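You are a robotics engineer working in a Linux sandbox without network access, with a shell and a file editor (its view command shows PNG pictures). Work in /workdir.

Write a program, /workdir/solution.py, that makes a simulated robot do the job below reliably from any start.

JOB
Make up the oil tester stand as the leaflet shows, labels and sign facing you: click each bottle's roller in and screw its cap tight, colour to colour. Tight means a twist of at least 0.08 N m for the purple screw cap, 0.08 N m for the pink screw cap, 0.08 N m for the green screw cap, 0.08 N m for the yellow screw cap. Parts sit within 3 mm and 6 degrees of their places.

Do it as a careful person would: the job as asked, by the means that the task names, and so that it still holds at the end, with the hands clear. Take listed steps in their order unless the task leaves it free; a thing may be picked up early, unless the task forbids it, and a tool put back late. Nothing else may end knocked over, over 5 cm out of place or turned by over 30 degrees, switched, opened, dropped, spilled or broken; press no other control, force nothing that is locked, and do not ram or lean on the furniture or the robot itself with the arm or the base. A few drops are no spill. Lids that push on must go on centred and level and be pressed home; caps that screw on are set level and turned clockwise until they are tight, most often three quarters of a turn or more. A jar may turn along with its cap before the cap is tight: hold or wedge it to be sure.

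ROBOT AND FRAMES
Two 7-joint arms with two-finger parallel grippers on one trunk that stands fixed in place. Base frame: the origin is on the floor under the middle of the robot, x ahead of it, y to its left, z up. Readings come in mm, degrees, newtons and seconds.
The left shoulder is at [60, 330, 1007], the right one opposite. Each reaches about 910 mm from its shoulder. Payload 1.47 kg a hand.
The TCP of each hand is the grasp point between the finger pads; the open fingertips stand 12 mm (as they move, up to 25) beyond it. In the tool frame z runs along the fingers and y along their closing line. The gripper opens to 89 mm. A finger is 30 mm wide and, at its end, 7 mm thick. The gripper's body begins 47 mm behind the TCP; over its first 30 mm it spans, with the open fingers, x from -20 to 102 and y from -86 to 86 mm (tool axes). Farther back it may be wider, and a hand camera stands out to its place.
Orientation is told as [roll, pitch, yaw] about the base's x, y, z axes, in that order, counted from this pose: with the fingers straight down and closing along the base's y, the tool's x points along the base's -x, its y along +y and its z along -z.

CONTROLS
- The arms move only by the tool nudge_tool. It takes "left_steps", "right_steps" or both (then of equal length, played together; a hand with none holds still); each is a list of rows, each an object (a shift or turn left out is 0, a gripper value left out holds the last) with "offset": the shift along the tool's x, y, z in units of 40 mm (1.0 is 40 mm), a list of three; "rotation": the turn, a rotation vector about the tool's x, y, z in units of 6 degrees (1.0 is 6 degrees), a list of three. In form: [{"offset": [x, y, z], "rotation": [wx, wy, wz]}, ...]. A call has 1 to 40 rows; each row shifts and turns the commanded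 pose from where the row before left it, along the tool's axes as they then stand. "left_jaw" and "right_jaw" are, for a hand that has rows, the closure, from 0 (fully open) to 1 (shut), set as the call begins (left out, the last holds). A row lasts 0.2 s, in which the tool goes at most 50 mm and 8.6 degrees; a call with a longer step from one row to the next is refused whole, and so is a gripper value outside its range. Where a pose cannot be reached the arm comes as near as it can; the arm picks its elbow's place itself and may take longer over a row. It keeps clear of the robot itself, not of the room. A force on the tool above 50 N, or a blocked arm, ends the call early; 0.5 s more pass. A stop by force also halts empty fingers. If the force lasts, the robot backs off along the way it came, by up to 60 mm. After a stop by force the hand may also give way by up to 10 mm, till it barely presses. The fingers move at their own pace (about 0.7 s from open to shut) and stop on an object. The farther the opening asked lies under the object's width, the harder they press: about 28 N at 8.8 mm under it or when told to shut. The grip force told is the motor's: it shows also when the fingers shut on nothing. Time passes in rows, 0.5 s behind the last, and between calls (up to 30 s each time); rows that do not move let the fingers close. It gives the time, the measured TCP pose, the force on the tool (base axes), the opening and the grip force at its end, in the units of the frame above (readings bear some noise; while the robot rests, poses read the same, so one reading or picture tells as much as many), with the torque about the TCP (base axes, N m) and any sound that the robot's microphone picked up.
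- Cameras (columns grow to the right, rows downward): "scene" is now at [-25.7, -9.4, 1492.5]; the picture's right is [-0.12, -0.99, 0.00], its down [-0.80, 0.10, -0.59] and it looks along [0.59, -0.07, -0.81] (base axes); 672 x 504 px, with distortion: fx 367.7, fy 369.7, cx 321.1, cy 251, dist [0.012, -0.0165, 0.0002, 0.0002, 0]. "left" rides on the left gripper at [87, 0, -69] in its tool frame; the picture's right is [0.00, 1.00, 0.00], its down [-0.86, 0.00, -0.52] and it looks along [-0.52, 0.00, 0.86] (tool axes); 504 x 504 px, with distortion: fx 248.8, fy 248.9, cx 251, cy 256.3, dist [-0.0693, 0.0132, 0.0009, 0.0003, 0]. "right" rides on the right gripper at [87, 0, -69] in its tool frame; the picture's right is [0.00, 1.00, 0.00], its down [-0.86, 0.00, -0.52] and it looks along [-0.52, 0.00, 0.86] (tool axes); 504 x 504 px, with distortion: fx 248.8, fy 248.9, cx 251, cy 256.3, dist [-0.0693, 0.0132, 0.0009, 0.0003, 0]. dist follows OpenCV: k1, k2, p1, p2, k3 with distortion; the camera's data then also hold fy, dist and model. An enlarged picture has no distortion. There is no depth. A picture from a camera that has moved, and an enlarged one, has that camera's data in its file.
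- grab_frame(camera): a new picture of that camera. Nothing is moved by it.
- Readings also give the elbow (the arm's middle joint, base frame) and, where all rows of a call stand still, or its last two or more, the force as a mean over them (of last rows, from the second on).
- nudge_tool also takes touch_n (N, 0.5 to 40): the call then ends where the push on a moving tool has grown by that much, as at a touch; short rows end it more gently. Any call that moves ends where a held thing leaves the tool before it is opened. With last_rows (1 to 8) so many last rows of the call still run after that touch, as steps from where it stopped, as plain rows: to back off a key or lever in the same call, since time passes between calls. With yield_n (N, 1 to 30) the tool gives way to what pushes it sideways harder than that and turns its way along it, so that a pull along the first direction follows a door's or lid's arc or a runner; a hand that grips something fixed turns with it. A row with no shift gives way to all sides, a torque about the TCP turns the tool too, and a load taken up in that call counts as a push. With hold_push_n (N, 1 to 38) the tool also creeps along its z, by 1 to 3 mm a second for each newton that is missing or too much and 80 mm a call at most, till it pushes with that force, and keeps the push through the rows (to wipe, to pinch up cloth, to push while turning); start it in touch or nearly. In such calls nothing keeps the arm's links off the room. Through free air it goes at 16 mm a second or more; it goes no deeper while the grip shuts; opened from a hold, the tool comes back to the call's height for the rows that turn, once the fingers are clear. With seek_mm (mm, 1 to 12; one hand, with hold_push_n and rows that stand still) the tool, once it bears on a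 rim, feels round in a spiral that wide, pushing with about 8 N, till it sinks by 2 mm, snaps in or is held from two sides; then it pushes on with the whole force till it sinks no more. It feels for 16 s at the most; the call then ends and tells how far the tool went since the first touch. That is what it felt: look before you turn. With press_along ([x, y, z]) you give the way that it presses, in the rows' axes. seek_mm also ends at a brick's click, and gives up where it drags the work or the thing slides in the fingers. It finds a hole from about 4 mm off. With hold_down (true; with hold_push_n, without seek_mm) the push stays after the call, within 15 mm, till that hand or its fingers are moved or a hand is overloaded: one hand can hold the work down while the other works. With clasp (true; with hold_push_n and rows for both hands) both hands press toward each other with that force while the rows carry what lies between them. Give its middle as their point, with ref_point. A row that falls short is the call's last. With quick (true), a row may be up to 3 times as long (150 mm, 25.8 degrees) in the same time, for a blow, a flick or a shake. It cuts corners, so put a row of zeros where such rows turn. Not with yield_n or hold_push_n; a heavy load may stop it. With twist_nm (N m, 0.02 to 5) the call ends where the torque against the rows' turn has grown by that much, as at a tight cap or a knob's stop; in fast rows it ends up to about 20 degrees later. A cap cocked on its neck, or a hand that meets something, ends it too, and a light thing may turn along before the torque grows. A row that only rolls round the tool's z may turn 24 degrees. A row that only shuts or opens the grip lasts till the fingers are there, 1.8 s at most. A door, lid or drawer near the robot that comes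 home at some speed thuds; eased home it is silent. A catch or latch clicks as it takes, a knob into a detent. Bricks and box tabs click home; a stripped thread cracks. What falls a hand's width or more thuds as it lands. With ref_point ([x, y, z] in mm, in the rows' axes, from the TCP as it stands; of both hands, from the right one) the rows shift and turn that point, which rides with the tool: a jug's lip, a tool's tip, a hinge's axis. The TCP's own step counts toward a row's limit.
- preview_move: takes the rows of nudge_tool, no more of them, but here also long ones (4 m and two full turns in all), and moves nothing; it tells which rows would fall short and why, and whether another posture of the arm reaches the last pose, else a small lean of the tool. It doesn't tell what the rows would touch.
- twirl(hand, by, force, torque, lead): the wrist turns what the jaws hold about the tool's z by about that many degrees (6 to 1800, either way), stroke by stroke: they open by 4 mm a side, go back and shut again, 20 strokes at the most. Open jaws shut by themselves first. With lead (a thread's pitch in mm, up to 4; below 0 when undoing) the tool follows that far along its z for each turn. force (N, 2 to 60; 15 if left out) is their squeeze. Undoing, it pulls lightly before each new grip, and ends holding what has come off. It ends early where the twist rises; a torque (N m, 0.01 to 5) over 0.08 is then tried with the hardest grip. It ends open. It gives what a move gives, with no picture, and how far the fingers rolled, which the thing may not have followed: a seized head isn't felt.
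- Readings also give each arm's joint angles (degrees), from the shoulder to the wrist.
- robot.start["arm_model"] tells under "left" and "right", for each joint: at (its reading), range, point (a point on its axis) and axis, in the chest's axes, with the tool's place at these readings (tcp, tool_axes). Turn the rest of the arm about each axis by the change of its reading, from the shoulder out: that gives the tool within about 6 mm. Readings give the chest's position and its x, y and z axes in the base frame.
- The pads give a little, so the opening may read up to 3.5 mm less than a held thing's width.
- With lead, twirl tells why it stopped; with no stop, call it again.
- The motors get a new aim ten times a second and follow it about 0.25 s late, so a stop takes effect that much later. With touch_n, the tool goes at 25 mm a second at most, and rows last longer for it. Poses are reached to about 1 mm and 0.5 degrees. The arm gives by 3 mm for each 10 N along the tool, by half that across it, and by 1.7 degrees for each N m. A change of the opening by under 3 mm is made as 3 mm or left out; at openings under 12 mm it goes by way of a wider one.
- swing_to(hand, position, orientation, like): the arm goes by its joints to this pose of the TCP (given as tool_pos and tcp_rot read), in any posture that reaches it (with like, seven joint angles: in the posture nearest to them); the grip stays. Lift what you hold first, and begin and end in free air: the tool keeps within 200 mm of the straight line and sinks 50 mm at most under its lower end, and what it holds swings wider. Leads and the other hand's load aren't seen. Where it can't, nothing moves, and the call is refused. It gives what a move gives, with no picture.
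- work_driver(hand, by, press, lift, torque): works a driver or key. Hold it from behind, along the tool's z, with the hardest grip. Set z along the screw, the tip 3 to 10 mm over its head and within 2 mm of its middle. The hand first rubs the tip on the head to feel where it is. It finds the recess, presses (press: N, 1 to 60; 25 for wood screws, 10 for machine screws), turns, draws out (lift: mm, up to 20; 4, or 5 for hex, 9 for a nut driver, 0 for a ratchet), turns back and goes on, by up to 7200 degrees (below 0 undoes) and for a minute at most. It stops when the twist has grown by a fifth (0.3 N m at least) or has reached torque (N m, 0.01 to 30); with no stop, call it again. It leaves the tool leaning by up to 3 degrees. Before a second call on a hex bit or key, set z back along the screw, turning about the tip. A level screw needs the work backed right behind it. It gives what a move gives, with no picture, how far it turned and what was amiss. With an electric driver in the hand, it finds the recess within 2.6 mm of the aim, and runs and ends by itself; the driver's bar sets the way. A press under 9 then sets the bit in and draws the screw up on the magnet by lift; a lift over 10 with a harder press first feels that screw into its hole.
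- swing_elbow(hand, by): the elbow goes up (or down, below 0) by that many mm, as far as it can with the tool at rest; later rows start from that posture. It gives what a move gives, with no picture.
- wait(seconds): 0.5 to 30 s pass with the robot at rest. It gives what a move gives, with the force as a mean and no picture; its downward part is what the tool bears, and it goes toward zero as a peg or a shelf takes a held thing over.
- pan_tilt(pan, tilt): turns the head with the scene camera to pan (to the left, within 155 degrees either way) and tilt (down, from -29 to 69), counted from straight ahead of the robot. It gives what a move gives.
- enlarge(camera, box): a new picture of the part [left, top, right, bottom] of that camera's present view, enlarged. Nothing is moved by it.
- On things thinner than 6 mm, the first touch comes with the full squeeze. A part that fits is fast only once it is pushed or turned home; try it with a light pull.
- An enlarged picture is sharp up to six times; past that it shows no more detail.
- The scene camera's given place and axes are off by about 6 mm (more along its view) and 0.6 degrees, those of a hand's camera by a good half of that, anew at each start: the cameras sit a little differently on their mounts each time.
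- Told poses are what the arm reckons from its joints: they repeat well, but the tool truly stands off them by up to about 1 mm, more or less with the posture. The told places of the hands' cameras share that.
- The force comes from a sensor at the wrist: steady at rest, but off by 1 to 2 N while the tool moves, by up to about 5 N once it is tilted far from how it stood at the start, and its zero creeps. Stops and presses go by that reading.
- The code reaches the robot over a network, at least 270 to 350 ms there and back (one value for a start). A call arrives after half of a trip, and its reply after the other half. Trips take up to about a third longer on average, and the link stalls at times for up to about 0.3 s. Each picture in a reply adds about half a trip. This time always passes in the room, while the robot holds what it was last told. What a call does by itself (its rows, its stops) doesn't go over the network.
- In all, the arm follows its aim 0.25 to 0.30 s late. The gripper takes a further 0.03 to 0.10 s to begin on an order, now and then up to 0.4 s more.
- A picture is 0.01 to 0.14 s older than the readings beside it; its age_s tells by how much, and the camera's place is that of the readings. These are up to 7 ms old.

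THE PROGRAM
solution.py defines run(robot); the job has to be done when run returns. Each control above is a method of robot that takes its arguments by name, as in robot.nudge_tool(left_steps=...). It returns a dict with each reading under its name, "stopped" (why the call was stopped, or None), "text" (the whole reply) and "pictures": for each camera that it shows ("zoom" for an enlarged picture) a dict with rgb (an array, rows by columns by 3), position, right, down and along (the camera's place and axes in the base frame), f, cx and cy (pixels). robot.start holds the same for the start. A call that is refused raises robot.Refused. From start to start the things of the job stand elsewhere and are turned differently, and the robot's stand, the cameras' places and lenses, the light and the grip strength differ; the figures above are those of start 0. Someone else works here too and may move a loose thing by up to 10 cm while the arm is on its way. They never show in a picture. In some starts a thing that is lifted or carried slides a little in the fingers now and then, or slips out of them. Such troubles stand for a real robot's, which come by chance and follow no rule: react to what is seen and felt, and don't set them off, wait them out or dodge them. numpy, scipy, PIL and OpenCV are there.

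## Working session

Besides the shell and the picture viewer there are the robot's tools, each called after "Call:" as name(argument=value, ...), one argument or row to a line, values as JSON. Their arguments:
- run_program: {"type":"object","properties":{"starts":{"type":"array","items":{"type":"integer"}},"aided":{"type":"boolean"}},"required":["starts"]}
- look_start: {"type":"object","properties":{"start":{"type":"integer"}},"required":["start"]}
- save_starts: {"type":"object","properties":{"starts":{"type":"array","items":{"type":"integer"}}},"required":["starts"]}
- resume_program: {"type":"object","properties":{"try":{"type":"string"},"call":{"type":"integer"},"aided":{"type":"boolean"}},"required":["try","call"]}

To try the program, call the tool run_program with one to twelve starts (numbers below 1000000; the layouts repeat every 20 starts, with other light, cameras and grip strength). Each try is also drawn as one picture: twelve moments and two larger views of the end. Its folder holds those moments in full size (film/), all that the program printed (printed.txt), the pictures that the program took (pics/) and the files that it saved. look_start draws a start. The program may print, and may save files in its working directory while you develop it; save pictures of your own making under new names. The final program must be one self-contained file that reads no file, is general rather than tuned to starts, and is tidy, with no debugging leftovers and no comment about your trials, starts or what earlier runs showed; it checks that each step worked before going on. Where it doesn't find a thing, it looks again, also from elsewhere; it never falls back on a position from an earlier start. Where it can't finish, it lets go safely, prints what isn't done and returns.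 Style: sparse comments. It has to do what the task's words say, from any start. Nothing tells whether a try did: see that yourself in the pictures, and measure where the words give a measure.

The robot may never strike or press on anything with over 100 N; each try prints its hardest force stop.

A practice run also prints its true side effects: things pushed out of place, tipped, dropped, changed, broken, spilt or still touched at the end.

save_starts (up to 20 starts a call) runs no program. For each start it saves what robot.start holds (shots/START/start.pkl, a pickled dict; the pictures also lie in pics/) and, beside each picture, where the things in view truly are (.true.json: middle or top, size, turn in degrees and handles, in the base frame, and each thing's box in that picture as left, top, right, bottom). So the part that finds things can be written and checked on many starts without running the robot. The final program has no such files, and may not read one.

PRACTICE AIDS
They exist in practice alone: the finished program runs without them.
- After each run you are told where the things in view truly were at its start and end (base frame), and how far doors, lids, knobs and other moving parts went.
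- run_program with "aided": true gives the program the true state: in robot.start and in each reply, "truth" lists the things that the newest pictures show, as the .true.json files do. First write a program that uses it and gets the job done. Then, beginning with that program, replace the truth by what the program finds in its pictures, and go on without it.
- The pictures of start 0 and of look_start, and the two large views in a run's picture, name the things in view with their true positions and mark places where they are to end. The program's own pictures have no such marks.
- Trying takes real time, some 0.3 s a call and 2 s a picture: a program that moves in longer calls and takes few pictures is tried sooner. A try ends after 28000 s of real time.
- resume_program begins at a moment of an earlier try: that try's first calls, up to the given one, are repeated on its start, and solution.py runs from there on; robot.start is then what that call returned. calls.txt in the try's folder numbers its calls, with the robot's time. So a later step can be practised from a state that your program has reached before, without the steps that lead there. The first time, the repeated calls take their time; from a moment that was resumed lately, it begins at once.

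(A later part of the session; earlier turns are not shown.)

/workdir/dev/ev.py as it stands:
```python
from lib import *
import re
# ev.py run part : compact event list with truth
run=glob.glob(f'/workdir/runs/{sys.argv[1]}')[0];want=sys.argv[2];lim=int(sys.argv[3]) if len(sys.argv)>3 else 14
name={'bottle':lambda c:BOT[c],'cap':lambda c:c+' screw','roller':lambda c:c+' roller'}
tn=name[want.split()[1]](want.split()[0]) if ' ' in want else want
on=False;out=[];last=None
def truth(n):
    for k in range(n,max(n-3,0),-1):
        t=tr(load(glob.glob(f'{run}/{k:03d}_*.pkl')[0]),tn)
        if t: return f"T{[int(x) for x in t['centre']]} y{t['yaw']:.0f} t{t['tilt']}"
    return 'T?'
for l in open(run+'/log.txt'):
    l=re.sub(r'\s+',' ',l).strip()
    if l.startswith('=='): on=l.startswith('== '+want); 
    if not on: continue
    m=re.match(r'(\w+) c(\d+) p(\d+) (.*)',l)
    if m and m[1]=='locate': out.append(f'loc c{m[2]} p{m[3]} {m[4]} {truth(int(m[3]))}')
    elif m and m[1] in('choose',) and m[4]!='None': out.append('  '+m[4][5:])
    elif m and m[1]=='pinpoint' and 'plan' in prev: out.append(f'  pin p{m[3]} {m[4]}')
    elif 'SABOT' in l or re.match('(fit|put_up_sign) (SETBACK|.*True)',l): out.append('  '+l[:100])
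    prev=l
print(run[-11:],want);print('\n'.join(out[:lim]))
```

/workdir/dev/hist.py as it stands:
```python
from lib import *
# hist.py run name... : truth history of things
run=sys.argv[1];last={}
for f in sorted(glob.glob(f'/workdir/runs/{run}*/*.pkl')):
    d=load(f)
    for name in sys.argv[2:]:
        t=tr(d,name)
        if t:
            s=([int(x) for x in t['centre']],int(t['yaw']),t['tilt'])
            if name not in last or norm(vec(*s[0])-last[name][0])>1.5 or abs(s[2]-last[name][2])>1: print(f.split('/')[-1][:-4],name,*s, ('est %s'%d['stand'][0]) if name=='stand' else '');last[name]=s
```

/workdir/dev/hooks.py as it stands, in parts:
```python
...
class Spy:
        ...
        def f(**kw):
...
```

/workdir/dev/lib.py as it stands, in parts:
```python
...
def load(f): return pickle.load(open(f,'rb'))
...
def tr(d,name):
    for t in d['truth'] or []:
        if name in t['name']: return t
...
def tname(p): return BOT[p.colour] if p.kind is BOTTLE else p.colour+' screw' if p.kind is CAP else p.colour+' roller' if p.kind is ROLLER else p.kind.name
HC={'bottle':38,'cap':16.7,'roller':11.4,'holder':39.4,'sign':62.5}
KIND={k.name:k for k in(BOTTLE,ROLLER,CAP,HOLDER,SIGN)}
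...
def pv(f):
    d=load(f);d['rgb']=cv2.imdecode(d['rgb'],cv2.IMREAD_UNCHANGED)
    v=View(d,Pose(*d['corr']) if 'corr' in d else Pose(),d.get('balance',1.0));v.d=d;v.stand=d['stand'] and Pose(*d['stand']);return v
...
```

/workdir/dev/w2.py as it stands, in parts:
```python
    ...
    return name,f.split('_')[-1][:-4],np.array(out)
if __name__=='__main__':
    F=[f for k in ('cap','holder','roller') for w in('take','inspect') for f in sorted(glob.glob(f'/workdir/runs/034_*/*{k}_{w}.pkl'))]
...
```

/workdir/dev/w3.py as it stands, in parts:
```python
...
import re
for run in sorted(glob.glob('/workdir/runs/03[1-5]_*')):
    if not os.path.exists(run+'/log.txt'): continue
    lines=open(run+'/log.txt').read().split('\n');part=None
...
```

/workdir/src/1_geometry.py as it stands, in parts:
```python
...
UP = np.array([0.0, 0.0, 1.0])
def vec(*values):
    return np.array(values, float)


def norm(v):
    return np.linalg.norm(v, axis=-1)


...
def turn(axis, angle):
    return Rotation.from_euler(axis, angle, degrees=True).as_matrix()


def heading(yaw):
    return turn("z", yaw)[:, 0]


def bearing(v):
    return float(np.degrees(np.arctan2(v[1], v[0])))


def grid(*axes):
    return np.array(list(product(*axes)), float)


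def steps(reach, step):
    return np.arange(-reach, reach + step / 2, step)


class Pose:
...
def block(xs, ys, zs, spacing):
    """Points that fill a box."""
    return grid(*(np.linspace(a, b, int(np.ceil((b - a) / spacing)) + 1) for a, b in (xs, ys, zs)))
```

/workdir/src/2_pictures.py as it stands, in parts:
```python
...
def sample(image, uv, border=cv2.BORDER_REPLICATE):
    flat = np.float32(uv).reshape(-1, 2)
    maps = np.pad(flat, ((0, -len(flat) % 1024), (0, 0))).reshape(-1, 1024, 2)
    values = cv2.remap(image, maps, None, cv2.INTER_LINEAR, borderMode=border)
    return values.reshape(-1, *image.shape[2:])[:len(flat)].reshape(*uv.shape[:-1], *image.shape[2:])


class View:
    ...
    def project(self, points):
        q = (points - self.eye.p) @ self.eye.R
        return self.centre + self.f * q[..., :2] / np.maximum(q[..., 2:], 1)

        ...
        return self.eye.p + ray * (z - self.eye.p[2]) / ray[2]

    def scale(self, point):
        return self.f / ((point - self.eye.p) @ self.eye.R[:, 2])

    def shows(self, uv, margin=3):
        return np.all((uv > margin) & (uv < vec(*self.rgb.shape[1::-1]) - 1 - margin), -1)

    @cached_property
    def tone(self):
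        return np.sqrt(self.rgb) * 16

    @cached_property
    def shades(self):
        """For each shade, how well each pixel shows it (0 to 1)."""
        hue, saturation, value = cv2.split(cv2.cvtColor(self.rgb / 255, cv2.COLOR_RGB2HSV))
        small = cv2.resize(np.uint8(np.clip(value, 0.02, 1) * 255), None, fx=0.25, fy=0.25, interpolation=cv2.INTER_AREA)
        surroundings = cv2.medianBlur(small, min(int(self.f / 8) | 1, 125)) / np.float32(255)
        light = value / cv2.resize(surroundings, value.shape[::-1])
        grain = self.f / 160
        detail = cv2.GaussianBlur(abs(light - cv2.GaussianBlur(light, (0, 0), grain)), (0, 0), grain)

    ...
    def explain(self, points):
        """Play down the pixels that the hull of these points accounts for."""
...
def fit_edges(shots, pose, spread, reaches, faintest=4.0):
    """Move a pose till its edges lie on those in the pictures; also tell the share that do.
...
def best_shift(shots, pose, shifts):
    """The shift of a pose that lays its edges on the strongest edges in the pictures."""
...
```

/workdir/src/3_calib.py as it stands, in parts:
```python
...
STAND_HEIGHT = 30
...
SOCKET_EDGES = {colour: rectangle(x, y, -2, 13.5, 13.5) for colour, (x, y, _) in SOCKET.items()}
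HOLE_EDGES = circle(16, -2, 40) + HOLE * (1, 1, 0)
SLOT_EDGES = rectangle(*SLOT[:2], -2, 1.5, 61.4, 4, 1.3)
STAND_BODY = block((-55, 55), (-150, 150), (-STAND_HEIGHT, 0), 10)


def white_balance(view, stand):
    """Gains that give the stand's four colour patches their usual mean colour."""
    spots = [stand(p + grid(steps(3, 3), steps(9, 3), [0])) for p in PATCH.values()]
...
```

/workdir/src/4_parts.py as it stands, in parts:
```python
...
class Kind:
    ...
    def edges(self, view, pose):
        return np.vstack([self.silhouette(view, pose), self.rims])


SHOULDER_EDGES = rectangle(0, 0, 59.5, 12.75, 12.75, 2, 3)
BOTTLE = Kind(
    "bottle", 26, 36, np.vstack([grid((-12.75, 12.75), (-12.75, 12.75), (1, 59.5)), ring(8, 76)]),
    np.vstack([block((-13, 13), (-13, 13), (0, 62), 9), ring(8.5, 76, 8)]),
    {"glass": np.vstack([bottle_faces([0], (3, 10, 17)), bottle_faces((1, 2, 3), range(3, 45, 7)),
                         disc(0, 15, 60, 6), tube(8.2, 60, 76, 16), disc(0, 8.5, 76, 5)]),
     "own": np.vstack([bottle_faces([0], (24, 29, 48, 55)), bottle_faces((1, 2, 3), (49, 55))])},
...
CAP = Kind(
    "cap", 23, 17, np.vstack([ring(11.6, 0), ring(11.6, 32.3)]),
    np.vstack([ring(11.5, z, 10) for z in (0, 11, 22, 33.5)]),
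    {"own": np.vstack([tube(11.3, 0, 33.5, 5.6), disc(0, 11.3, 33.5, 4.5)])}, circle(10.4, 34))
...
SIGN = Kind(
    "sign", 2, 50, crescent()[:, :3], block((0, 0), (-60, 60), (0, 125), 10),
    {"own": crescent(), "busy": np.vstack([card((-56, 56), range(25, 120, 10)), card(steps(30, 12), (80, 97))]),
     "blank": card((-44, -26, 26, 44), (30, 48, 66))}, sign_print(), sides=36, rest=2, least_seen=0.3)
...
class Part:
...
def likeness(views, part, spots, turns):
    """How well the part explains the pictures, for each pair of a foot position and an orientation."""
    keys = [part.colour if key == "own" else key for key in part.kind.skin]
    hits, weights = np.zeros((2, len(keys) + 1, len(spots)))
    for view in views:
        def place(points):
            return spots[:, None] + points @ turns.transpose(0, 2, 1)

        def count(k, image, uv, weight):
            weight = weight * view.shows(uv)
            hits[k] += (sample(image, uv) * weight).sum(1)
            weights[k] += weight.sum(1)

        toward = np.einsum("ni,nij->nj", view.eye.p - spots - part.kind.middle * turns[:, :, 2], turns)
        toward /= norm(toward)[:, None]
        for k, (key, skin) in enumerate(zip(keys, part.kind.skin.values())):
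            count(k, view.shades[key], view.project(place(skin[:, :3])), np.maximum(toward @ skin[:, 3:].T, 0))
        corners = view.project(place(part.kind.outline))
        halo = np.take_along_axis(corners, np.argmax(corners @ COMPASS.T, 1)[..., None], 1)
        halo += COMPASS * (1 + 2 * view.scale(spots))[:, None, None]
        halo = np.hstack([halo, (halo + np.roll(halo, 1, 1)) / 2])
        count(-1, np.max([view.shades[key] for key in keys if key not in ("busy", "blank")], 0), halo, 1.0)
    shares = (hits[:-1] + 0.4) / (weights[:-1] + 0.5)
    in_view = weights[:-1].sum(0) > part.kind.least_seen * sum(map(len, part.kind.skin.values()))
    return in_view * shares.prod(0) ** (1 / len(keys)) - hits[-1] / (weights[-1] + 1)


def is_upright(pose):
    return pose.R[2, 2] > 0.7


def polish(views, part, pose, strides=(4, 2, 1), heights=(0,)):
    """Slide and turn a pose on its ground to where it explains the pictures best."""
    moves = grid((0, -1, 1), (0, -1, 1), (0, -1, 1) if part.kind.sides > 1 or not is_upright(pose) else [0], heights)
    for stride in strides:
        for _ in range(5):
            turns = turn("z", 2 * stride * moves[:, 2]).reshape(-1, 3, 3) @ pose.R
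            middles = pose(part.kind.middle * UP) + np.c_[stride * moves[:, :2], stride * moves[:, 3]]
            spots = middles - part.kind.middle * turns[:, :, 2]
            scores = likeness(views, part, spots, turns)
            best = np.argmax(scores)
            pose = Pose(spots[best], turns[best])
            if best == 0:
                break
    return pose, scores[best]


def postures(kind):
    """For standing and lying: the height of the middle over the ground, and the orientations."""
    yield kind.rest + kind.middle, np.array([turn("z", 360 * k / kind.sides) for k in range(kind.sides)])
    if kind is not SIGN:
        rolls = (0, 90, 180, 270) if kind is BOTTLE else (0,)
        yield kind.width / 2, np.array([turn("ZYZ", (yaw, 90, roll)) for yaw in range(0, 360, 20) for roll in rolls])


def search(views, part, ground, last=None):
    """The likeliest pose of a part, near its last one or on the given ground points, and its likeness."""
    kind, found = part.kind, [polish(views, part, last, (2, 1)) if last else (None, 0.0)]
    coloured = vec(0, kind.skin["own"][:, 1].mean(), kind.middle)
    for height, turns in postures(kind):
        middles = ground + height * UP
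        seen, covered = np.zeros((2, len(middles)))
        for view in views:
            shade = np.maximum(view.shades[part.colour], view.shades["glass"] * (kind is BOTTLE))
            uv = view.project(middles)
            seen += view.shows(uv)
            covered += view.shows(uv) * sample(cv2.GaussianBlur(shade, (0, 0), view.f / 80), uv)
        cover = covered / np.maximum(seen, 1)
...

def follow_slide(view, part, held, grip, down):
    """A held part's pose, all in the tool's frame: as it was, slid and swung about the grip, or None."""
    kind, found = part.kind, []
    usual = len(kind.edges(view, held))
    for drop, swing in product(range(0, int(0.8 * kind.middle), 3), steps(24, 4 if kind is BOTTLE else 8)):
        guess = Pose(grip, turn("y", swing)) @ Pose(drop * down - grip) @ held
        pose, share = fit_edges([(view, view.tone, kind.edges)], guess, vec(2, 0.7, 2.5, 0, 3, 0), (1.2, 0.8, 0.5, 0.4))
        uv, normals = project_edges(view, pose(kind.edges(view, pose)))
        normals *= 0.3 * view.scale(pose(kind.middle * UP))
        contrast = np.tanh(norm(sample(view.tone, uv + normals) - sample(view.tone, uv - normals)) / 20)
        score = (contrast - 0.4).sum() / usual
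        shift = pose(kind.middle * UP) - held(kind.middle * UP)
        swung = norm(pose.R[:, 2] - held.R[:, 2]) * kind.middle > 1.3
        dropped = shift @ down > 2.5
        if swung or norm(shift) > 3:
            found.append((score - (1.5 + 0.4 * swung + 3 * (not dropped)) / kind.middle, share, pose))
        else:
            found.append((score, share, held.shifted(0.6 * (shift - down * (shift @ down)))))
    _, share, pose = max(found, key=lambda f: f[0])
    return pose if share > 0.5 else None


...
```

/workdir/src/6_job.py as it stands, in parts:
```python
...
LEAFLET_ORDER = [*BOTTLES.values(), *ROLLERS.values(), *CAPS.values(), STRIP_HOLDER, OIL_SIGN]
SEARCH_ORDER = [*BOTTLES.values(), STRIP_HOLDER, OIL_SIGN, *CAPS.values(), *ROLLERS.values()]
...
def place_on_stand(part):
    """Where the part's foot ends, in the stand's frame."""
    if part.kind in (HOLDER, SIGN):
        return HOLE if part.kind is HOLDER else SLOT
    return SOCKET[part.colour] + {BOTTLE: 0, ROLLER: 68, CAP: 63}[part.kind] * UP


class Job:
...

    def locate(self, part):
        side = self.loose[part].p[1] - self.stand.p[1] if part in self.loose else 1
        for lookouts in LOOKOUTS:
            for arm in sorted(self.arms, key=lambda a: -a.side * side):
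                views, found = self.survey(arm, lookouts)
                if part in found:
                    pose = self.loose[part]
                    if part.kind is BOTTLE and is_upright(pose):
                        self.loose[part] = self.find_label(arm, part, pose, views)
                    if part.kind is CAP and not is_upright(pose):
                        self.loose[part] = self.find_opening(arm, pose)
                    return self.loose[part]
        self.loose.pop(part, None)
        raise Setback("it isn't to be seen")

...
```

View /tmp/a.png

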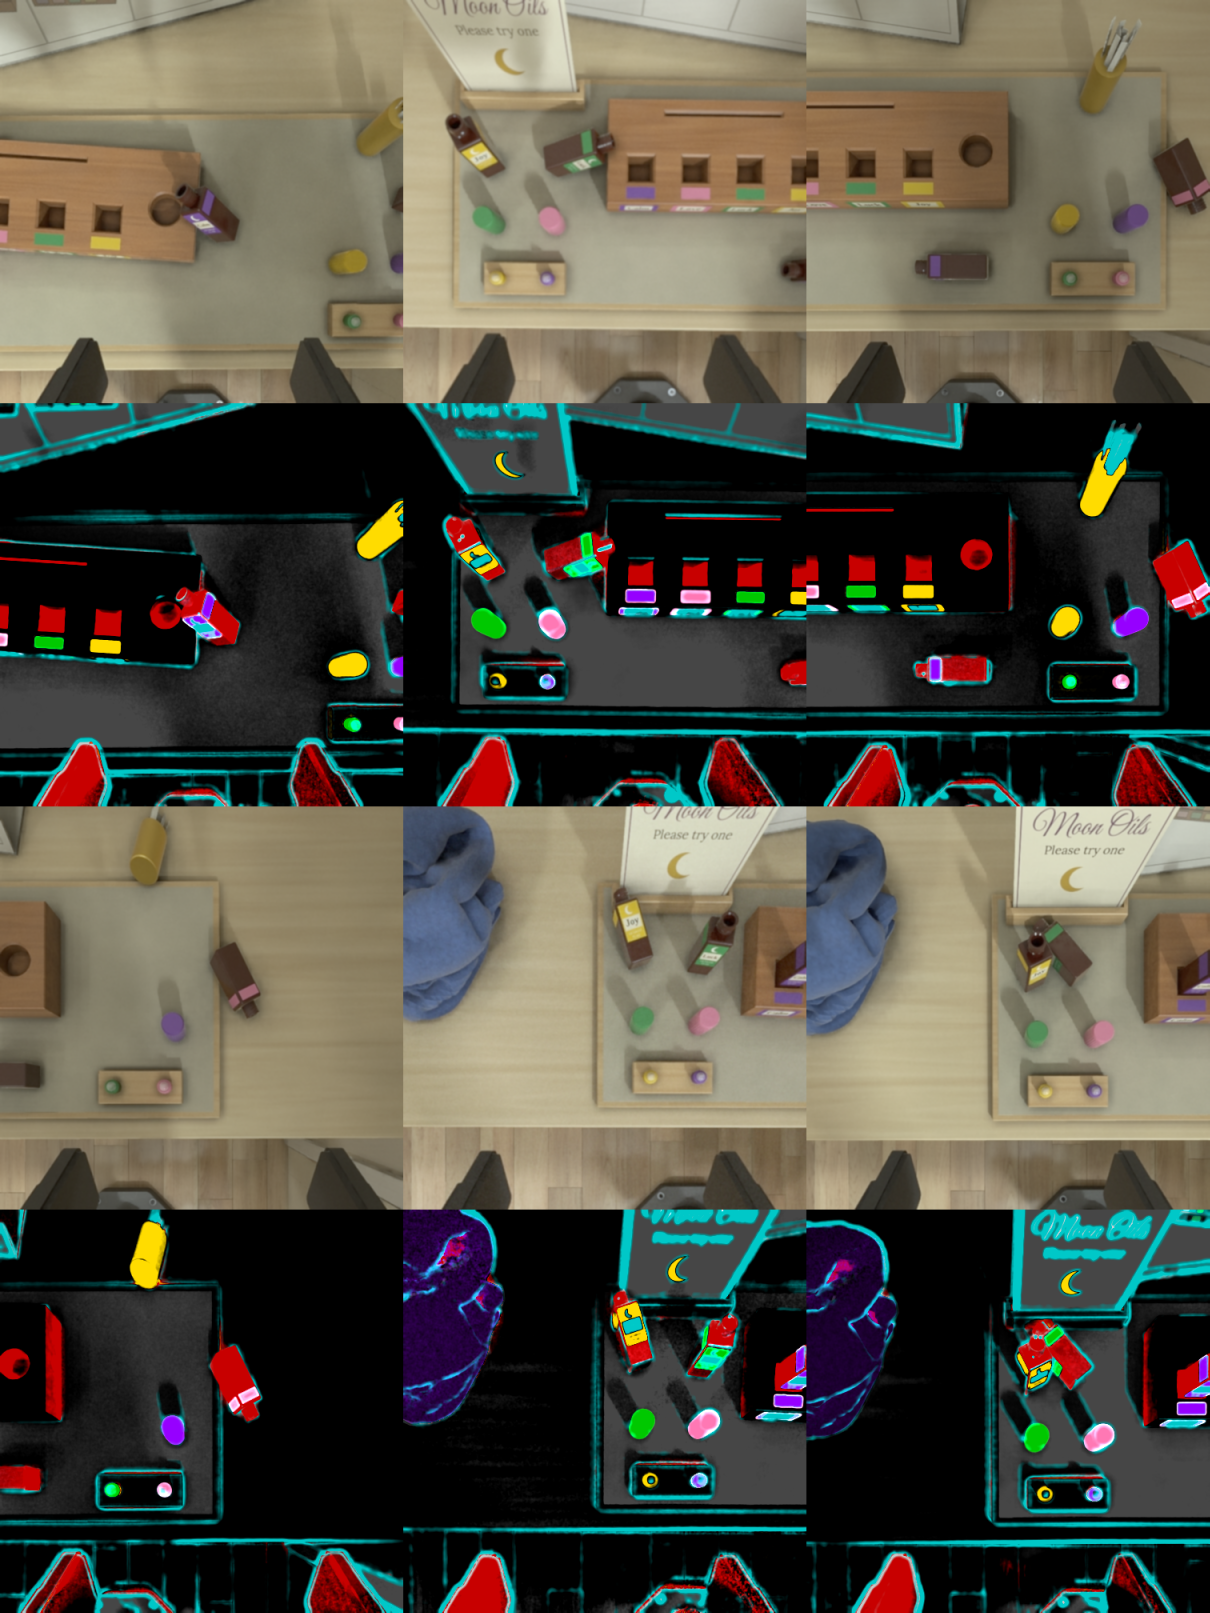

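```bash
cd /workdir/dev && for r in 41 42 43 45; do echo == $r; python3 hist.py 035_start$r holder | head -12; done; for r in 41 42 45; do echo == $r caps; python3 hist.py 035_start$r "purple screw" "green screw" "yellow screw" | grep -v " 0$" | head -6; done
```

```text
== 41
001__sight_stand holder [802, -235, 788] 0 0 
024_purple-bottle_survey holder [614, -80, 788] -15 0 
337_holder_survey holder [552, -140, 15] 78 90 
== 42
001__sight_stand holder [802, -235, 788] 0 0 
028_pink-bottle_survey holder [871, -246, 757] -140 101 
131_yellow-cap_inspect holder [873, -246, 757] -140 100 
135_holder_survey holder [617, -66, 764] -2 90 
138_holder_survey holder [616, -77, 788] 75 0 
149_holder_survey holder [596, -132, 764] -20 90 
152_holder_survey holder [610, -62, 764] 180 90 
155_holder_survey holder [616, -77, 788] -111 0 
== 43
001__sight_stand holder [802, -235, 788] 0 0 
134_holder_survey holder [754, -198, 764] 52 90 
137_holder_survey holder [617, 65, 764] 0 90 
140_holder_survey holder [643, 88, 764] 0 90 
== 45
001__sight_stand holder [802, -235, 788] 0 0 
178_holder_survey holder [760, -187, 764] 42 90 
181_holder_survey holder [616, 65, 764] 0 90 
184_holder_survey holder [616, 84, 764] -180 90 
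187_holder_survey holder [615, 99, 788] 135 0 
190_holder_check_hold holder [725, -138, 842] -150 0 
192_holder_check_hold holder [732, -108, 806] -150 0 
195_holder_check_hold holder [733, -107, 805] -150 1 
197_holder_check_hold holder [731, -108, 805] -150 1 
198_holder_check_hold holder [731, -110, 805] -150 0 
199_holder_check_hold holder [733, -109, 805] -150 0 
200_holder_check_hold holder [735, -108, 805] -150 1 
== 41 caps
001__sight_stand purple screw [665, -270, 766] 0 0 
001__sight_stand green screw [665, 290, 766] 0 0 
001__sight_stand yellow screw [665, -200, 766] 0 0 
246_purple-cap_survey purple screw [655, -294, 760] -4 89 
253_purple-cap_survey purple screw [614, 2, 760] -179 89 
266_purple-cap_survey purple screw [613, 100, 760] 0 90 
== 42 caps
001__sight_stand purple screw [665, -270, 766] 0 0 
001__sight_stand green screw [665, 290, 766] 0 0 
001__sight_stand yellow screw [665, -200, 766] 0 0 
087_purple-cap_check_hold purple screw [714, 94, 892] 79 0 
089_purple-cap_inspect purple screw [719, 126, 839] 77 0 
099_green-cap_survey green screw [648, 265, 760] -35 89 
== 45 caps
001__sight_stand purple screw [665, -270, 766] 0 0 
001__sight_stand green screw [665, 290, 766] 0 0 
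001__sight_stand yellow screw [665, -200, 766] 0 0 
025_pink-bottle_survey purple screw [639, -261, 760] 75 90 
116_purple-cap_survey purple screw [615, 51, 760] 0 90 
123_purple-cap_survey purple screw [615, 100, 760] -180 90 
```

```bash
cd /workdir/dev && python3 ev.py 035_start41 holder 24; python3 ev.py 035_start43 holder 16; python3 ev.py 035_start45 "yellow cap" 16
```

```text
035_start41 holder
loc c1482 p335 P[614.3 -80.5 748.6] yaw0.0 axis[ 0. 0. 57.3] T[615, -81, 788] y-15 t0
  left h40 pick[ 0. 35.] place[-75.2 35. ] spot[ 731.8 -109.5 764.6] open48
  pin p336 P[615.4 -81.5 748.6] yaw-0.0 axis[-0. -0. 57.3]
  SABOTAGE holder up 31
  fit SETBACK DROP
  fit SETBACK it isn't to be seen
  fit SETBACK it isn't to be seen
  fit SETBACK it isn't to be seen
  fit SETBACK it isn't to be seen
  fit SETBACK it isn't to be seen
  fit SETBACK it isn't to be seen
  fit SETBACK it isn't to be seen
  fit SETBACK it isn't to be seen
  fit SETBACK it isn't to be seen
  fit SETBACK it isn't to be seen
  fit SETBACK it isn't to be seen
035_start43 holder
loc c810 p132 P[ 803.5 -233.9 749.8] yaw0.0 axis[ 0. 0. 57.3] T[803, -235, 788] y0 t0
  right h40 pick[ 0. 35.] place[74.8 35. ] spot[ 733.9 -107.7 765.8] open48
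  pin p133 P[ 802.9 -234.5 749.8] yaw0.0 axis[ 0. -0. 57.3]
  SABOTAGE holder up 53
  fit SETBACK DROP
loc c832 p135 P[ 786.1 -221.7 764.8] yaw148.3 axis[-45.2 35.3 0. ] T[754, -198, 764] y52 t90
  right h30 pick[-38. 10.] place[-90. 10.] spot[617.6 26.1 764.8] open46
  pin p136 P[ 784.3 -221.7 764.8] yaw-32.6 axis[-45.3 35.1 -0. ]
loc c855 p138 P[616.6 24.1 764.8] yaw-84.8 axis[ 0. 57.3 -0. ] T[617, 65, 764] y0 t90
  left h30 pick[90. 10.] place[-90. 10.] spot[618.2 125.1 764.8] open46
  pin p139 P[616.8 26.8 764.8] yaw-92.0 axis[ 0. 57.3 -0. ]
loc c876 p141 P[642.4 126.3 755.8] yaw-43.1 axis[ 0. -57.3 0. ] T[643, 88, 764] y0 t90
  left h38 pick[90. 10.] place[90. 10.] spot[618.4 125.2 764.8] open46
  pin p142 P[643.3 128.2 755.8] yaw-86.5 axis[ -0.2 -57.3 0. ]
  fit SETBACK the left arm can't reach
loc c887 p144 P[643. 123.1 746.8] yaw-41.1 axis[ 2. -57.3 0. ] T[643, 88, 764] y0 t90
035_start45 yellow cap
loc c774 p146 P[ 665.4 -199.9 748. ] yaw0.0 axis[ 0. 0. 57.3] T[665, -200, 766] y3 t0
  right h24 pick[ 0. 15.] place[83. 15.] spot[719.5 -49.9 821. ] open36
  pin p147 P[ 664.7 -200.5 748. ] yaw-0.0 axis[-0. -0. 57.3]
  SABOTAGE yellow cap up 46
  fit SETBACK DROP
loc c802 p153 P[ 674.8 -208.5 759.5] yaw136.3 axis[ 36.8 -43.9 -0. ] T[686, -221, 760] y39 t90
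  right h17 pick[-50. 10.] place[90. 10.] spot[615.6 32.2 759.5] open39
  pin p154 P[ 673.9 -208.9 759.5] yaw-46.1 axis[ 36.5 -44.2 0. ]
loc c832 p160 P[617.5 32.4 759.5] yaw-43.1 axis[-0. 57.3 -0. ] T[618, 48, 760] y-179 t90
  left h17 pick[90. 10.] place[-90. 10.] spot[615. 116.2 759.5] open39
  pin p161 P[618.3 31.8 759.5] yaw89.3 axis[-1.4 57.3 0. ]
loc c859 p167 P[614. 116.2 759.5] yaw-92.1 axis[ 0. -57.3 0. ] T[614, 99, 760] y0 t90
  left h20 pick[-90. -30.] place[-90. 60.] spot[615. 134.3 748. ] open39
  pin p168 P[613.8 116.7 759.5] yaw-89.5 axis[ -0.4 -57.3 0. ]
loc c881 p170 P[615.5 134.8 748. ] yaw0.0 axis[ 0. 0. 57.3] T[615, 135, 766] y-39 t0
  left h24 pick[ 0. 21.] place[15.1 21. ] spot[719.8 -49.3 821. ] open36
```

```bash
cd /workdir && cp -r src dev/src_034 && python3 - <<'EOF'
import re
def sub(f, a, b, n=1):
    s=open(f).read(); assert s.count(a)>=1, (f,a); assert n==0 or s.count(a)==n,(f,a,s.count(a)); open(f,'w').write(s.replace(a,b))
P='src/4_parts.py'; J='src/6_job.py'; C='src/3_calib.py'; V='src/2_pictures.py'; G='src/1_geometry.py'
sub(V,'''    @cached_property
    def shades(self):''','''    @cached_property
    def tint(self):
        return 128 * self.rgb / (self.rgb.mean(2, keepdims=True) + 12)

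    @cached_property
    def shades(self):''')
sub(C,'''STAND_BODY = block((-55, 55), (-150, 150), (-STAND_HEIGHT, 0), 10)
''','''STAND_BODY = block((-55, 55), (-150, 150), (-STAND_HEIGHT, 0), 10)
STAND_TOP = block((-45, 45), (-140, 140), (0, 0), 5)
STAND_MARKS = (block((-55, -36), (-80, 135), (-STAND_HEIGHT, 0), 300), HOLE_EDGES[:, 0], SLOT_EDGES[:, 0],
               *(edges[:, 0] for edges in SOCKET_EDGES.values()))
''')
sub(G,'''def grid(*axes):''','''def elevation(v):
    return float(np.degrees(np.arctan2(v[2], norm(v[:2]))))


def grid(*axes):''')
s=open(P).read()
a=s.index('def is_upright'); b=s.index('def follow_slide')
s=s[:a]+'''def is_upright(pose):
    return pose.R[2, 2] > 0.99


def depths(kind, turns):
    """How far a part reaches below its middle, for each orientation."""
    return ((kind.middle * UP - kind.outline) @ turns[:, 2].T).max(0)


def polish(views, part, pose, strides=(4, 2, 1), leaning=False):
    """Slide and turn a pose on its ground, a leaning one about all axes, to where it explains the pictures best."""
    kind, either = part.kind, (0, -1, 1)
    moves = grid(either, either, either if kind.sides > 1 or not is_upright(pose) else [0],
                 either if leaning else [0], either if leaning and kind.sides > 1 else [0])
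    for stride in strides:
        for _ in range(5):
            hinge = heading(bearing(pose.R[:, 2]) + 90)
            yaws, tips, rolls = (Rotation.from_rotvec(2 * stride * np.outer(moves[:, 2 + k], axis), degrees=True).as_matrix()
                                 for k, axis in enumerate((UP, hinge, 2 * UP)))
            turns = yaws @ tips @ pose.R @ rolls
            lifts = depths(kind, turns)
            spots = pose(kind.middle * UP) + np.c_[stride * moves[:, :2], lifts - lifts[0]] - kind.middle * turns[:, :, 2]
            scores = likeness(views, part, spots, turns)
            best = np.argmax(scores)
            pose = Pose(spots[best], turns[best])
            if best == 0:
                break
    return pose, scores[best]


def postures(kind):
    """For standing, lying and leaning: the height of the middle over the ground, and the orientations."""
    yield kind.rest + kind.middle, np.array([turn("z", 360 * k / kind.sides) for k in range(kind.sides)])
    for tip in () if kind is SIGN else (90, 50):
        turns = np.array([turn("ZYZ", (yaw, tip, roll)) for yaw in range(0, 360, 20) for roll in range(0, 360, 90 if kind is BOTTLE else 360)])
        yield depths(kind, turns)[0], turns


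def search(views, part, ground, last=None):
    """The likeliest pose of a part, near its last one or on the given ground points, and its likeness."""
    kind, found = part.kind, [(last, 0.0)] if last else []
    coloured = vec(0, kind.skin["own"][:, 1].mean(), kind.middle)
    shades = [cv2.GaussianBlur(np.maximum(view.shades[part.colour], view.shades["glass"] * (kind is BOTTLE)), (0, 0), view.f / 80)
              for view in views]
    for height, turns in postures(kind):
        middles = ground + height * UP
        seen, covered = np.zeros((2, len(middles)))
        for view, shade in zip(views, shades):
            uv = view.project(middles)
            seen += view.shows(uv)
            covered += view.shows(uv) * sample(shade, uv)
        cover = covered / np.maximum(seen, 1)
        order = np.argsort(-cover)[:max(150, 6000 // len(turns))]
        middles = middles[order[cover[order] > 0.15]]
        if len(middles):
            every = np.tile(turns, (len(middles), 1, 1))
            spots = np.repeat(middles, len(turns), 0) - every @ coloured
            scores = likeness(views, part, spots, every)
            found += [(Pose(spots[k], every[k]), scores[k]) for k in np.argsort(-scores)[:3] if scores[k] > 0.3]

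    def settle(pose):
        flat = is_upright(pose) or abs(pose.R[2, 2]) < 0.01
        if flat:
            yield polish(views, part, pose)
        if not is_upright(pose):
            pose, score = polish(views, part, pose, leaning=True)
            if not is_upright(pose):
                yield pose, score - 0.05

    return max((f for pose, _ in found for f in settle(pose)), key=lambda f: f[1], default=(None, 0.0))


def pinpoint(view, part, guess, reach=9):
    """A part's exact pose from a close picture taken over it, or None if it isn't there."""
    kind = part.kind
    if not is_upright(guess):
        pose, score = polish([view], part, guess, (3, 1.5, 0.7))
        return pose if score > 0.5 else None
    shots = [(view, view.tone, SHOULDER_EDGES if kind is BOTTLE else kind.edges)]
    if kind is CAP:
        shots.append((view, view.tint, kind.silhouette))
    pose = best_shift(shots, guess, grid(steps(reach, 0.5), steps(reach, 0.5), [0]))
    pose, share = fit_edges(shots, pose, vec(2, 2, 1, 0, 0, 6 * (kind is BOTTLE)), (2, 1.2, 0.7, 0.5))
    pose.p[2] = guess.p[2]
    return pose if share > 0.45 and likeness([view], part, pose.p[None], pose.R[None])[0] > 0.15 else None


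'''+s[b:]
open(P,'w').write(s)

s=open(J).read()
a=s.index('        for view in views:\n            view.explain(self.stand(STAND_BODY))'); b=s.index('    def locate(')
s=s[:a]+'''        return views, self.find_parts(views, arm.side)

    def find_parts(self, views, side):
        for view in views:
            for points in (*STAND_MARKS, *(place_on_stand(part) + part.kind.body for part in self.delivered)):
                view.explain(self.stand(points))
        ground = self.site.p + grid(np.arange(-220, 200, 5), np.arange(-60, 450, 5) * side, [-STAND_HEIGHT])
        ground, found = np.vstack([ground, self.stand(STAND_TOP)]), []
        for part in SEARCH_ORDER:
            pose, score = (None, 0) if part in self.delivered else search(views, part, ground, self.loose.get(part))
            if score > 0.62:
                self.loose[part] = pose
                found.append(part)
                for view in views:
                    view.explain(pose(part.kind.body))
        return found

'''+s[b:]
open(J,'w').write(s)
EOF
cd dev && cat > w5.py <<'EOF'
from lib import *
from multiprocessing import Pool
import re
def groups(run):
    out=[]
    for l in open(run+'/log.txt'):
        m=re.match(r'\s+survey c\d+ p(\d+)',l)
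        if m:
            n=int(m[1]);g=[]
            while len(g)<3 and glob.glob(f'{run}/{n:03d}_*_survey.pkl') and (not out or n>out[-1][-1]): g.insert(0,n);n-=1
            if len(g)>=2: out.append(g)
    return out
def one(a):
    run,g=a;vs=[pv(glob.glob(f'{run}/{n:03d}_*.pkl')[0]) for n in g]
    j=Job.__new__(Job);j.stand=vs[-1].stand;j.site=Pose((737,10,j.stand.p[2]));j.loose={};j.delivered=set()
    side=1 if vs[0].d['cam']=='left' else -1;T={}
    for p in LEAFLET_ORDER:
        t=next((t for t in (tr(v.d,tname(p)) for v in vs) if t),None)
        c=j.stand(place_on_stand(p))
        if t and norm(vec(*t['centre'][:2])-c[:2])<9 and t['tilt']<7: j.delivered.add(p)
        elif t: T[p]=t
    for p in LEAFLET_ORDER:
        if p not in T and LEAFLET_ORDER.index(p)<max([LEAFLET_ORDER.index(q) for q in j.delivered],default=0) and p.kind is not SIGN: j.delivered.add(p)
    sc={};_s=globals()['search']
    def srch(v,p,*a):
        r=_s(v,p,*a);sc[p]=r;return r
    globals()['search']=srch;t0=time.time();found=j.find_parts(vs,side);globals()['search']=_s
    out=[]
    for p,(pose,s) in sc.items():
        t=T.get(p)
        here=t and -30<side*(t['centre'][1]-10)<420 and t['centre'][2]>700
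        e=norm(pose(HC[p.kind.name]*UP)-t['centre']) if t and pose else 999
        out.append((run[-11:],g[-1],str(p),bool(here),t and t['tilt'],t and [int(x) for x in t['centre']],round(s,2),round(e,1),pose and round(90-elevation(pose.R[:,2])),time.time()-t0))
    return out
def pick():
    S=[];seen=set()
    for run in sorted(glob.glob('/workdir/runs/03[1-5]_*')):
        if not os.path.exists(run+'/log.txt'): continue
        for g in groups(run):
            d=load(glob.glob(f'{run}/{g[-1]:03d}_*.pkl')[0])
            if not d['truth']: continue
            key={(run,d['cam'],len(g),t['name'],*np.round(vec(*t['centre'])/6)) for t in d['truth'] if t['tilt']>7 and t['centre'][2]>700 and (t['centre'][1]-10)*(1 if d['cam']=='left' else -1)>-30}
            if key-seen or (run,d['cam']) not in seen and '034' in run: S.append((run,g))
            seen|=key|{(run,d['cam'])}
    return S
if __name__=='__main__':
    S=pick();print(len(S),'surveys')
    with Pool(2) as P: R=[r for o in P.map(one,S,1) for r in o]
    pickle.dump(R,open('/tmp/w5.pkl','wb'))
    print('time',np.percentile([r[-1] for r in R],[50,100]))
    for k in KIND:
        for name,sel in (('up',lambda t:t<=7),('flat',lambda t:87<=t<=93),('lean',lambda t:7<t<87 or t>93)):
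            A=np.array([r[6:8] for r in R if r[3] and k in r[2] and sel(r[4])])
            if len(A): print(k,name,len(A),'score',np.percentile(A[:,0],[0,10,50]),'err',np.percentile(A[:,1],[50,90,100]))
        print(k,'absent max',max([r[6] for r in R if k in r[2] and r[7]>25],default=0))
    for r in R:
        if (r[3] and (r[6]<=.62 or r[7]>8 or abs(r[4]-r[8])>12)) or (r[6]>.62 and r[7]>25): print(*r[:-1])
EOF
export OMP_NUM_THREADS=1; time python3 w5.py
```

```text
Traceback (most recent call last):
  File "/workdir/dev/w5.py", line 47, in <module>
    S=pick();print(len(S),'surveys')
  File "/workdir/dev/w5.py", line 42, in pick
    key={(run,d['cam'],len(g),t['name'],*np.round(vec(*t['centre'])/6)) for t in d['truth'] if t['tilt']>7 and t['centre'][2]>700 and (t['centre'][1]-10)*(1 if d['cam']=='left' else -1)>-30}
                                                                                               ~^^^^^^^^
KeyError: 'tilt'

real	0m0.418s
user	0m0.359s
sys	0m0.045s
```

```bash
cd /workdir/dev && sed -i "s/if t\['tilt'\]>7 and t\['centre'\]\[2\]>700/if t.get('tilt',0)>7 and t['centre'][2]>700/" w5.py && export OMP_NUM_THREADS=1; time python3 w5.py
```

```text
105 surveysTraceback (most recent call last):
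  File "/workdir/dev/w5.py", line 50, in <module>
    print('time',np.percentile([r[-1] for r in R],[50,100]))
                 ~~~~~~~~~~~~~^^^^^^^^^^^^^^^^^^^^^^^^^^^^^
    return _quantile_unchecked(
        a, q, axis, out, overwrite_input, method, keepdims, weights)
    return _ureduce(a,
                    func=_quantile_ureduce_func,
    ...<5 lines>...
                    overwrite_input=overwrite_input,
                    method=method)
    r = func(a, **kwargs)
    result = _quantile(arr,
                       quantiles=q,
    ...<2 lines>...
                       out=out,
                       weights=wgt)
    slices_having_nans = np.isnan(arr[-1, ...])
                                  ~~~^^^^^^^^^
IndexError: index -1 is out of bounds for axis 0 with size 0

real	3m12.874s
user	5m40.912s
sys	0m21.445s
```

```bash
cd /workdir/dev && sed -i "s/globals()\['search'\]/lib.search/g; s/^from lib import \*/from lib import *\nimport lib/" w5.py && export OMP_NUM_THREADS=1; time python3 w5.py
```

```text
105 surveys
time [4.44 8.62]
bottle up 70 score [0.63 0.73 0.82] err [1.1 2.3 8.9]
bottle flat 42 score [0.7  0.75 0.89] err [  2.65   5.39 286.1 ]
bottle lean 14 score [0.67 0.71 0.84] err [3.   4.32 9.1 ]
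bottle absent max 0.87
roller up 147 score [0.67 0.77 0.85] err [1.2  1.94 3.8 ]
roller flat 4 score [0.9  0.92 0.95] err [6.2  7.53 8.1 ]
roller absent max 0.65
cap up 167 score [0.87 0.93 0.97] err [1.2 2.  7.7]
cap flat 15 score [0.87 0.95 0.99] err [1.4  2.16 2.4 ]
cap absent max 0.53
holder up 36 score [0.7  0.74 0.83] err [1.2 1.6 2. ]
holder flat 18 score [0.71 0.75 0.88] err [ 2.5  15.14 23.7 ]
holder lean 4 score [0.74 0.74 0.74] err [ 8.6  19.38 24.  ]
holder absent max 0.48
sign up 48 score [0.75 0.84 0.9 ] err [ 1.6   3.23 10.5 ]
sign lean 6 score [0. 0. 0.] err [999. 999. 999.]
sign absent max 0.8
031_start13 168 sign True 104 [789, 255, 765] 0.0 999 None
031_start16 159 sign True 104 [788, 256, 765] 0.0 999 None
/031_start2 163 sign True 104 [789, 255, 765] 0.0 999 None
/031_start2 168 sign True 104 [789, 255, 765] 0.0 999 None
/031_start8 177 sign True 104 [789, 251, 765] 0.0 999 None
/031_start8 182 sign True 104 [789, 251, 765] 0.0 999 None
/032_start2 84 green bottle True 0 [739, 219, 787] 0.73 8.9 0
/032_start2 84 yellow bottle True 79 [767, 303, 768] 0.79 9.1 80
/032_start2 84 sign True 0 [809, 255, 813] 0.75 10.5 0
/032_start2 84 purple roller True 0 [602, 225, 764] 0.84 3.8 140
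/032_start2 84 yellow roller True 0 [602, 280, 764] 0.88 3.5 160
/032_start2 139 purple bottle False 90 [805, 48, 762] 0.65 32.5 40
/032_start2 139 purple roller True 90 [811, 7, 762] 0.96 8.1 90
/032_start2 146 purple bottle False 90 [805, 48, 762] 0.79 43.0 80
/032_start2 153 purple bottle False 90 [805, 48, 762] 0.67 46.9 72
/032_start2 180 purple bottle True 90 [805, 48, 762] 0.77 68.8 52
035_start40 20 holder True 90 [863, -254, 755] 0.87 15.7 90
035_start40 23 holder True 90 [863, -254, 755] 0.89 14.9 90
035_start40 35 pink bottle True 90 [692, -363, 753] 0.83 11.9 90
035_start40 35 holder True 90 [863, -254, 755] 0.89 14.3 90
035_start40 38 holder True 90 [863, -254, 755] 0.89 13.8 90
035_start40 118 holder True 90 [862, -255, 755] 0.81 14.0 90
035_start42 29 holder True 101 [871, -246, 757] 0.74 8.6 90
035_start42 32 holder True 101 [871, -246, 757] 0.74 8.6 90
035_start42 133 holder True 100 [873, -246, 757] 0.75 8.6 90
035_start44 27 sign False 0 [810, 255, 813] 0.8 47.0 0
035_start44 34 green bottle False 0 [734, 274, 787] 0.63 119.2 90
035_start44 403 pink bottle False 65 [1724, 8575, -59984] 0.68 61381.1 58
035_start44 428 holder True 90 [604, 43, 764] 0.83 23.7 90
035_start45 117 pink bottle False 90 [615, -77, 762] 0.85 33.2 0
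035_start45 156 pink bottle False 90 [615, -77, 762] 0.87 42.7 124
035_start46 25 yellow bottle False 0 [735, 295, 787] 0.67 340.7 58
035_start46 25 yellow roller False 0 [602, 280, 764] 0.63 447.6 138
035_start46 102 purple bottle False 90 [615, -80, 762] 0.82 328.4 98
035_start46 105 purple bottle True 90 [615, -80, 762] 0.84 286.1 68
035_start46 105 green bottle False 67 [737, 190, 775] 0.66 259.5 66
035_start46 105 yellow roller False 0 [602, 280, 764] 0.65 456.1 90
035_start46 228 holder True 101 [872, -244, 757] 0.76 24.0 70
real	3m13.660s
user	5m48.510s
sys	0m19.946s
```

```bash
cd /workdir/dev && cat > w6.py <<'EOF'
from w5 import *
def show(run,n):
    run=glob.glob(f'/workdir/runs/{run}')[0];g=next(g for g in groups(run) if g[-1]==n)
    vs=[pv(glob.glob(f'{run}/{n:03d}_*.pkl')[0]) for n in g]
    keep={};_f=Job.find_parts
    def f(j,v,s):
        r=_f(j,v,s);keep.update(j.loose);return r
    Job.find_parts=f;one((run,g));Job.find_parts=_f
    ims=[]
    for v in vs:
        im=bgr(v)
        for p,q in keep.items():
            h=cv2.convexHull(np.int32(v.project(q(p.kind.outline))));cv2.polylines(im,[h],True,{'purple':(255,0,150),'pink':(180,120,255),'green':(0,200,0),'yellow':(0,255,255)}[p.colour],1)
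        ims.append(im)
    return np.hstack(ims+[ims[0]*0]*(3-len(ims)))
if __name__=='__main__':
    a=sys.argv[1:];cv2.imwrite('/tmp/a.png',cv2.resize(np.vstack([show(r,int(n)) for r,n in zip(a[::2],a[1::2])]),None,fx=.85,fy=.85,interpolation=cv2.INTER_AREA))
EOF
python3 w6.py 035_start46 105 035_start46 25 035_start45 117
```

```text
(no output)
```

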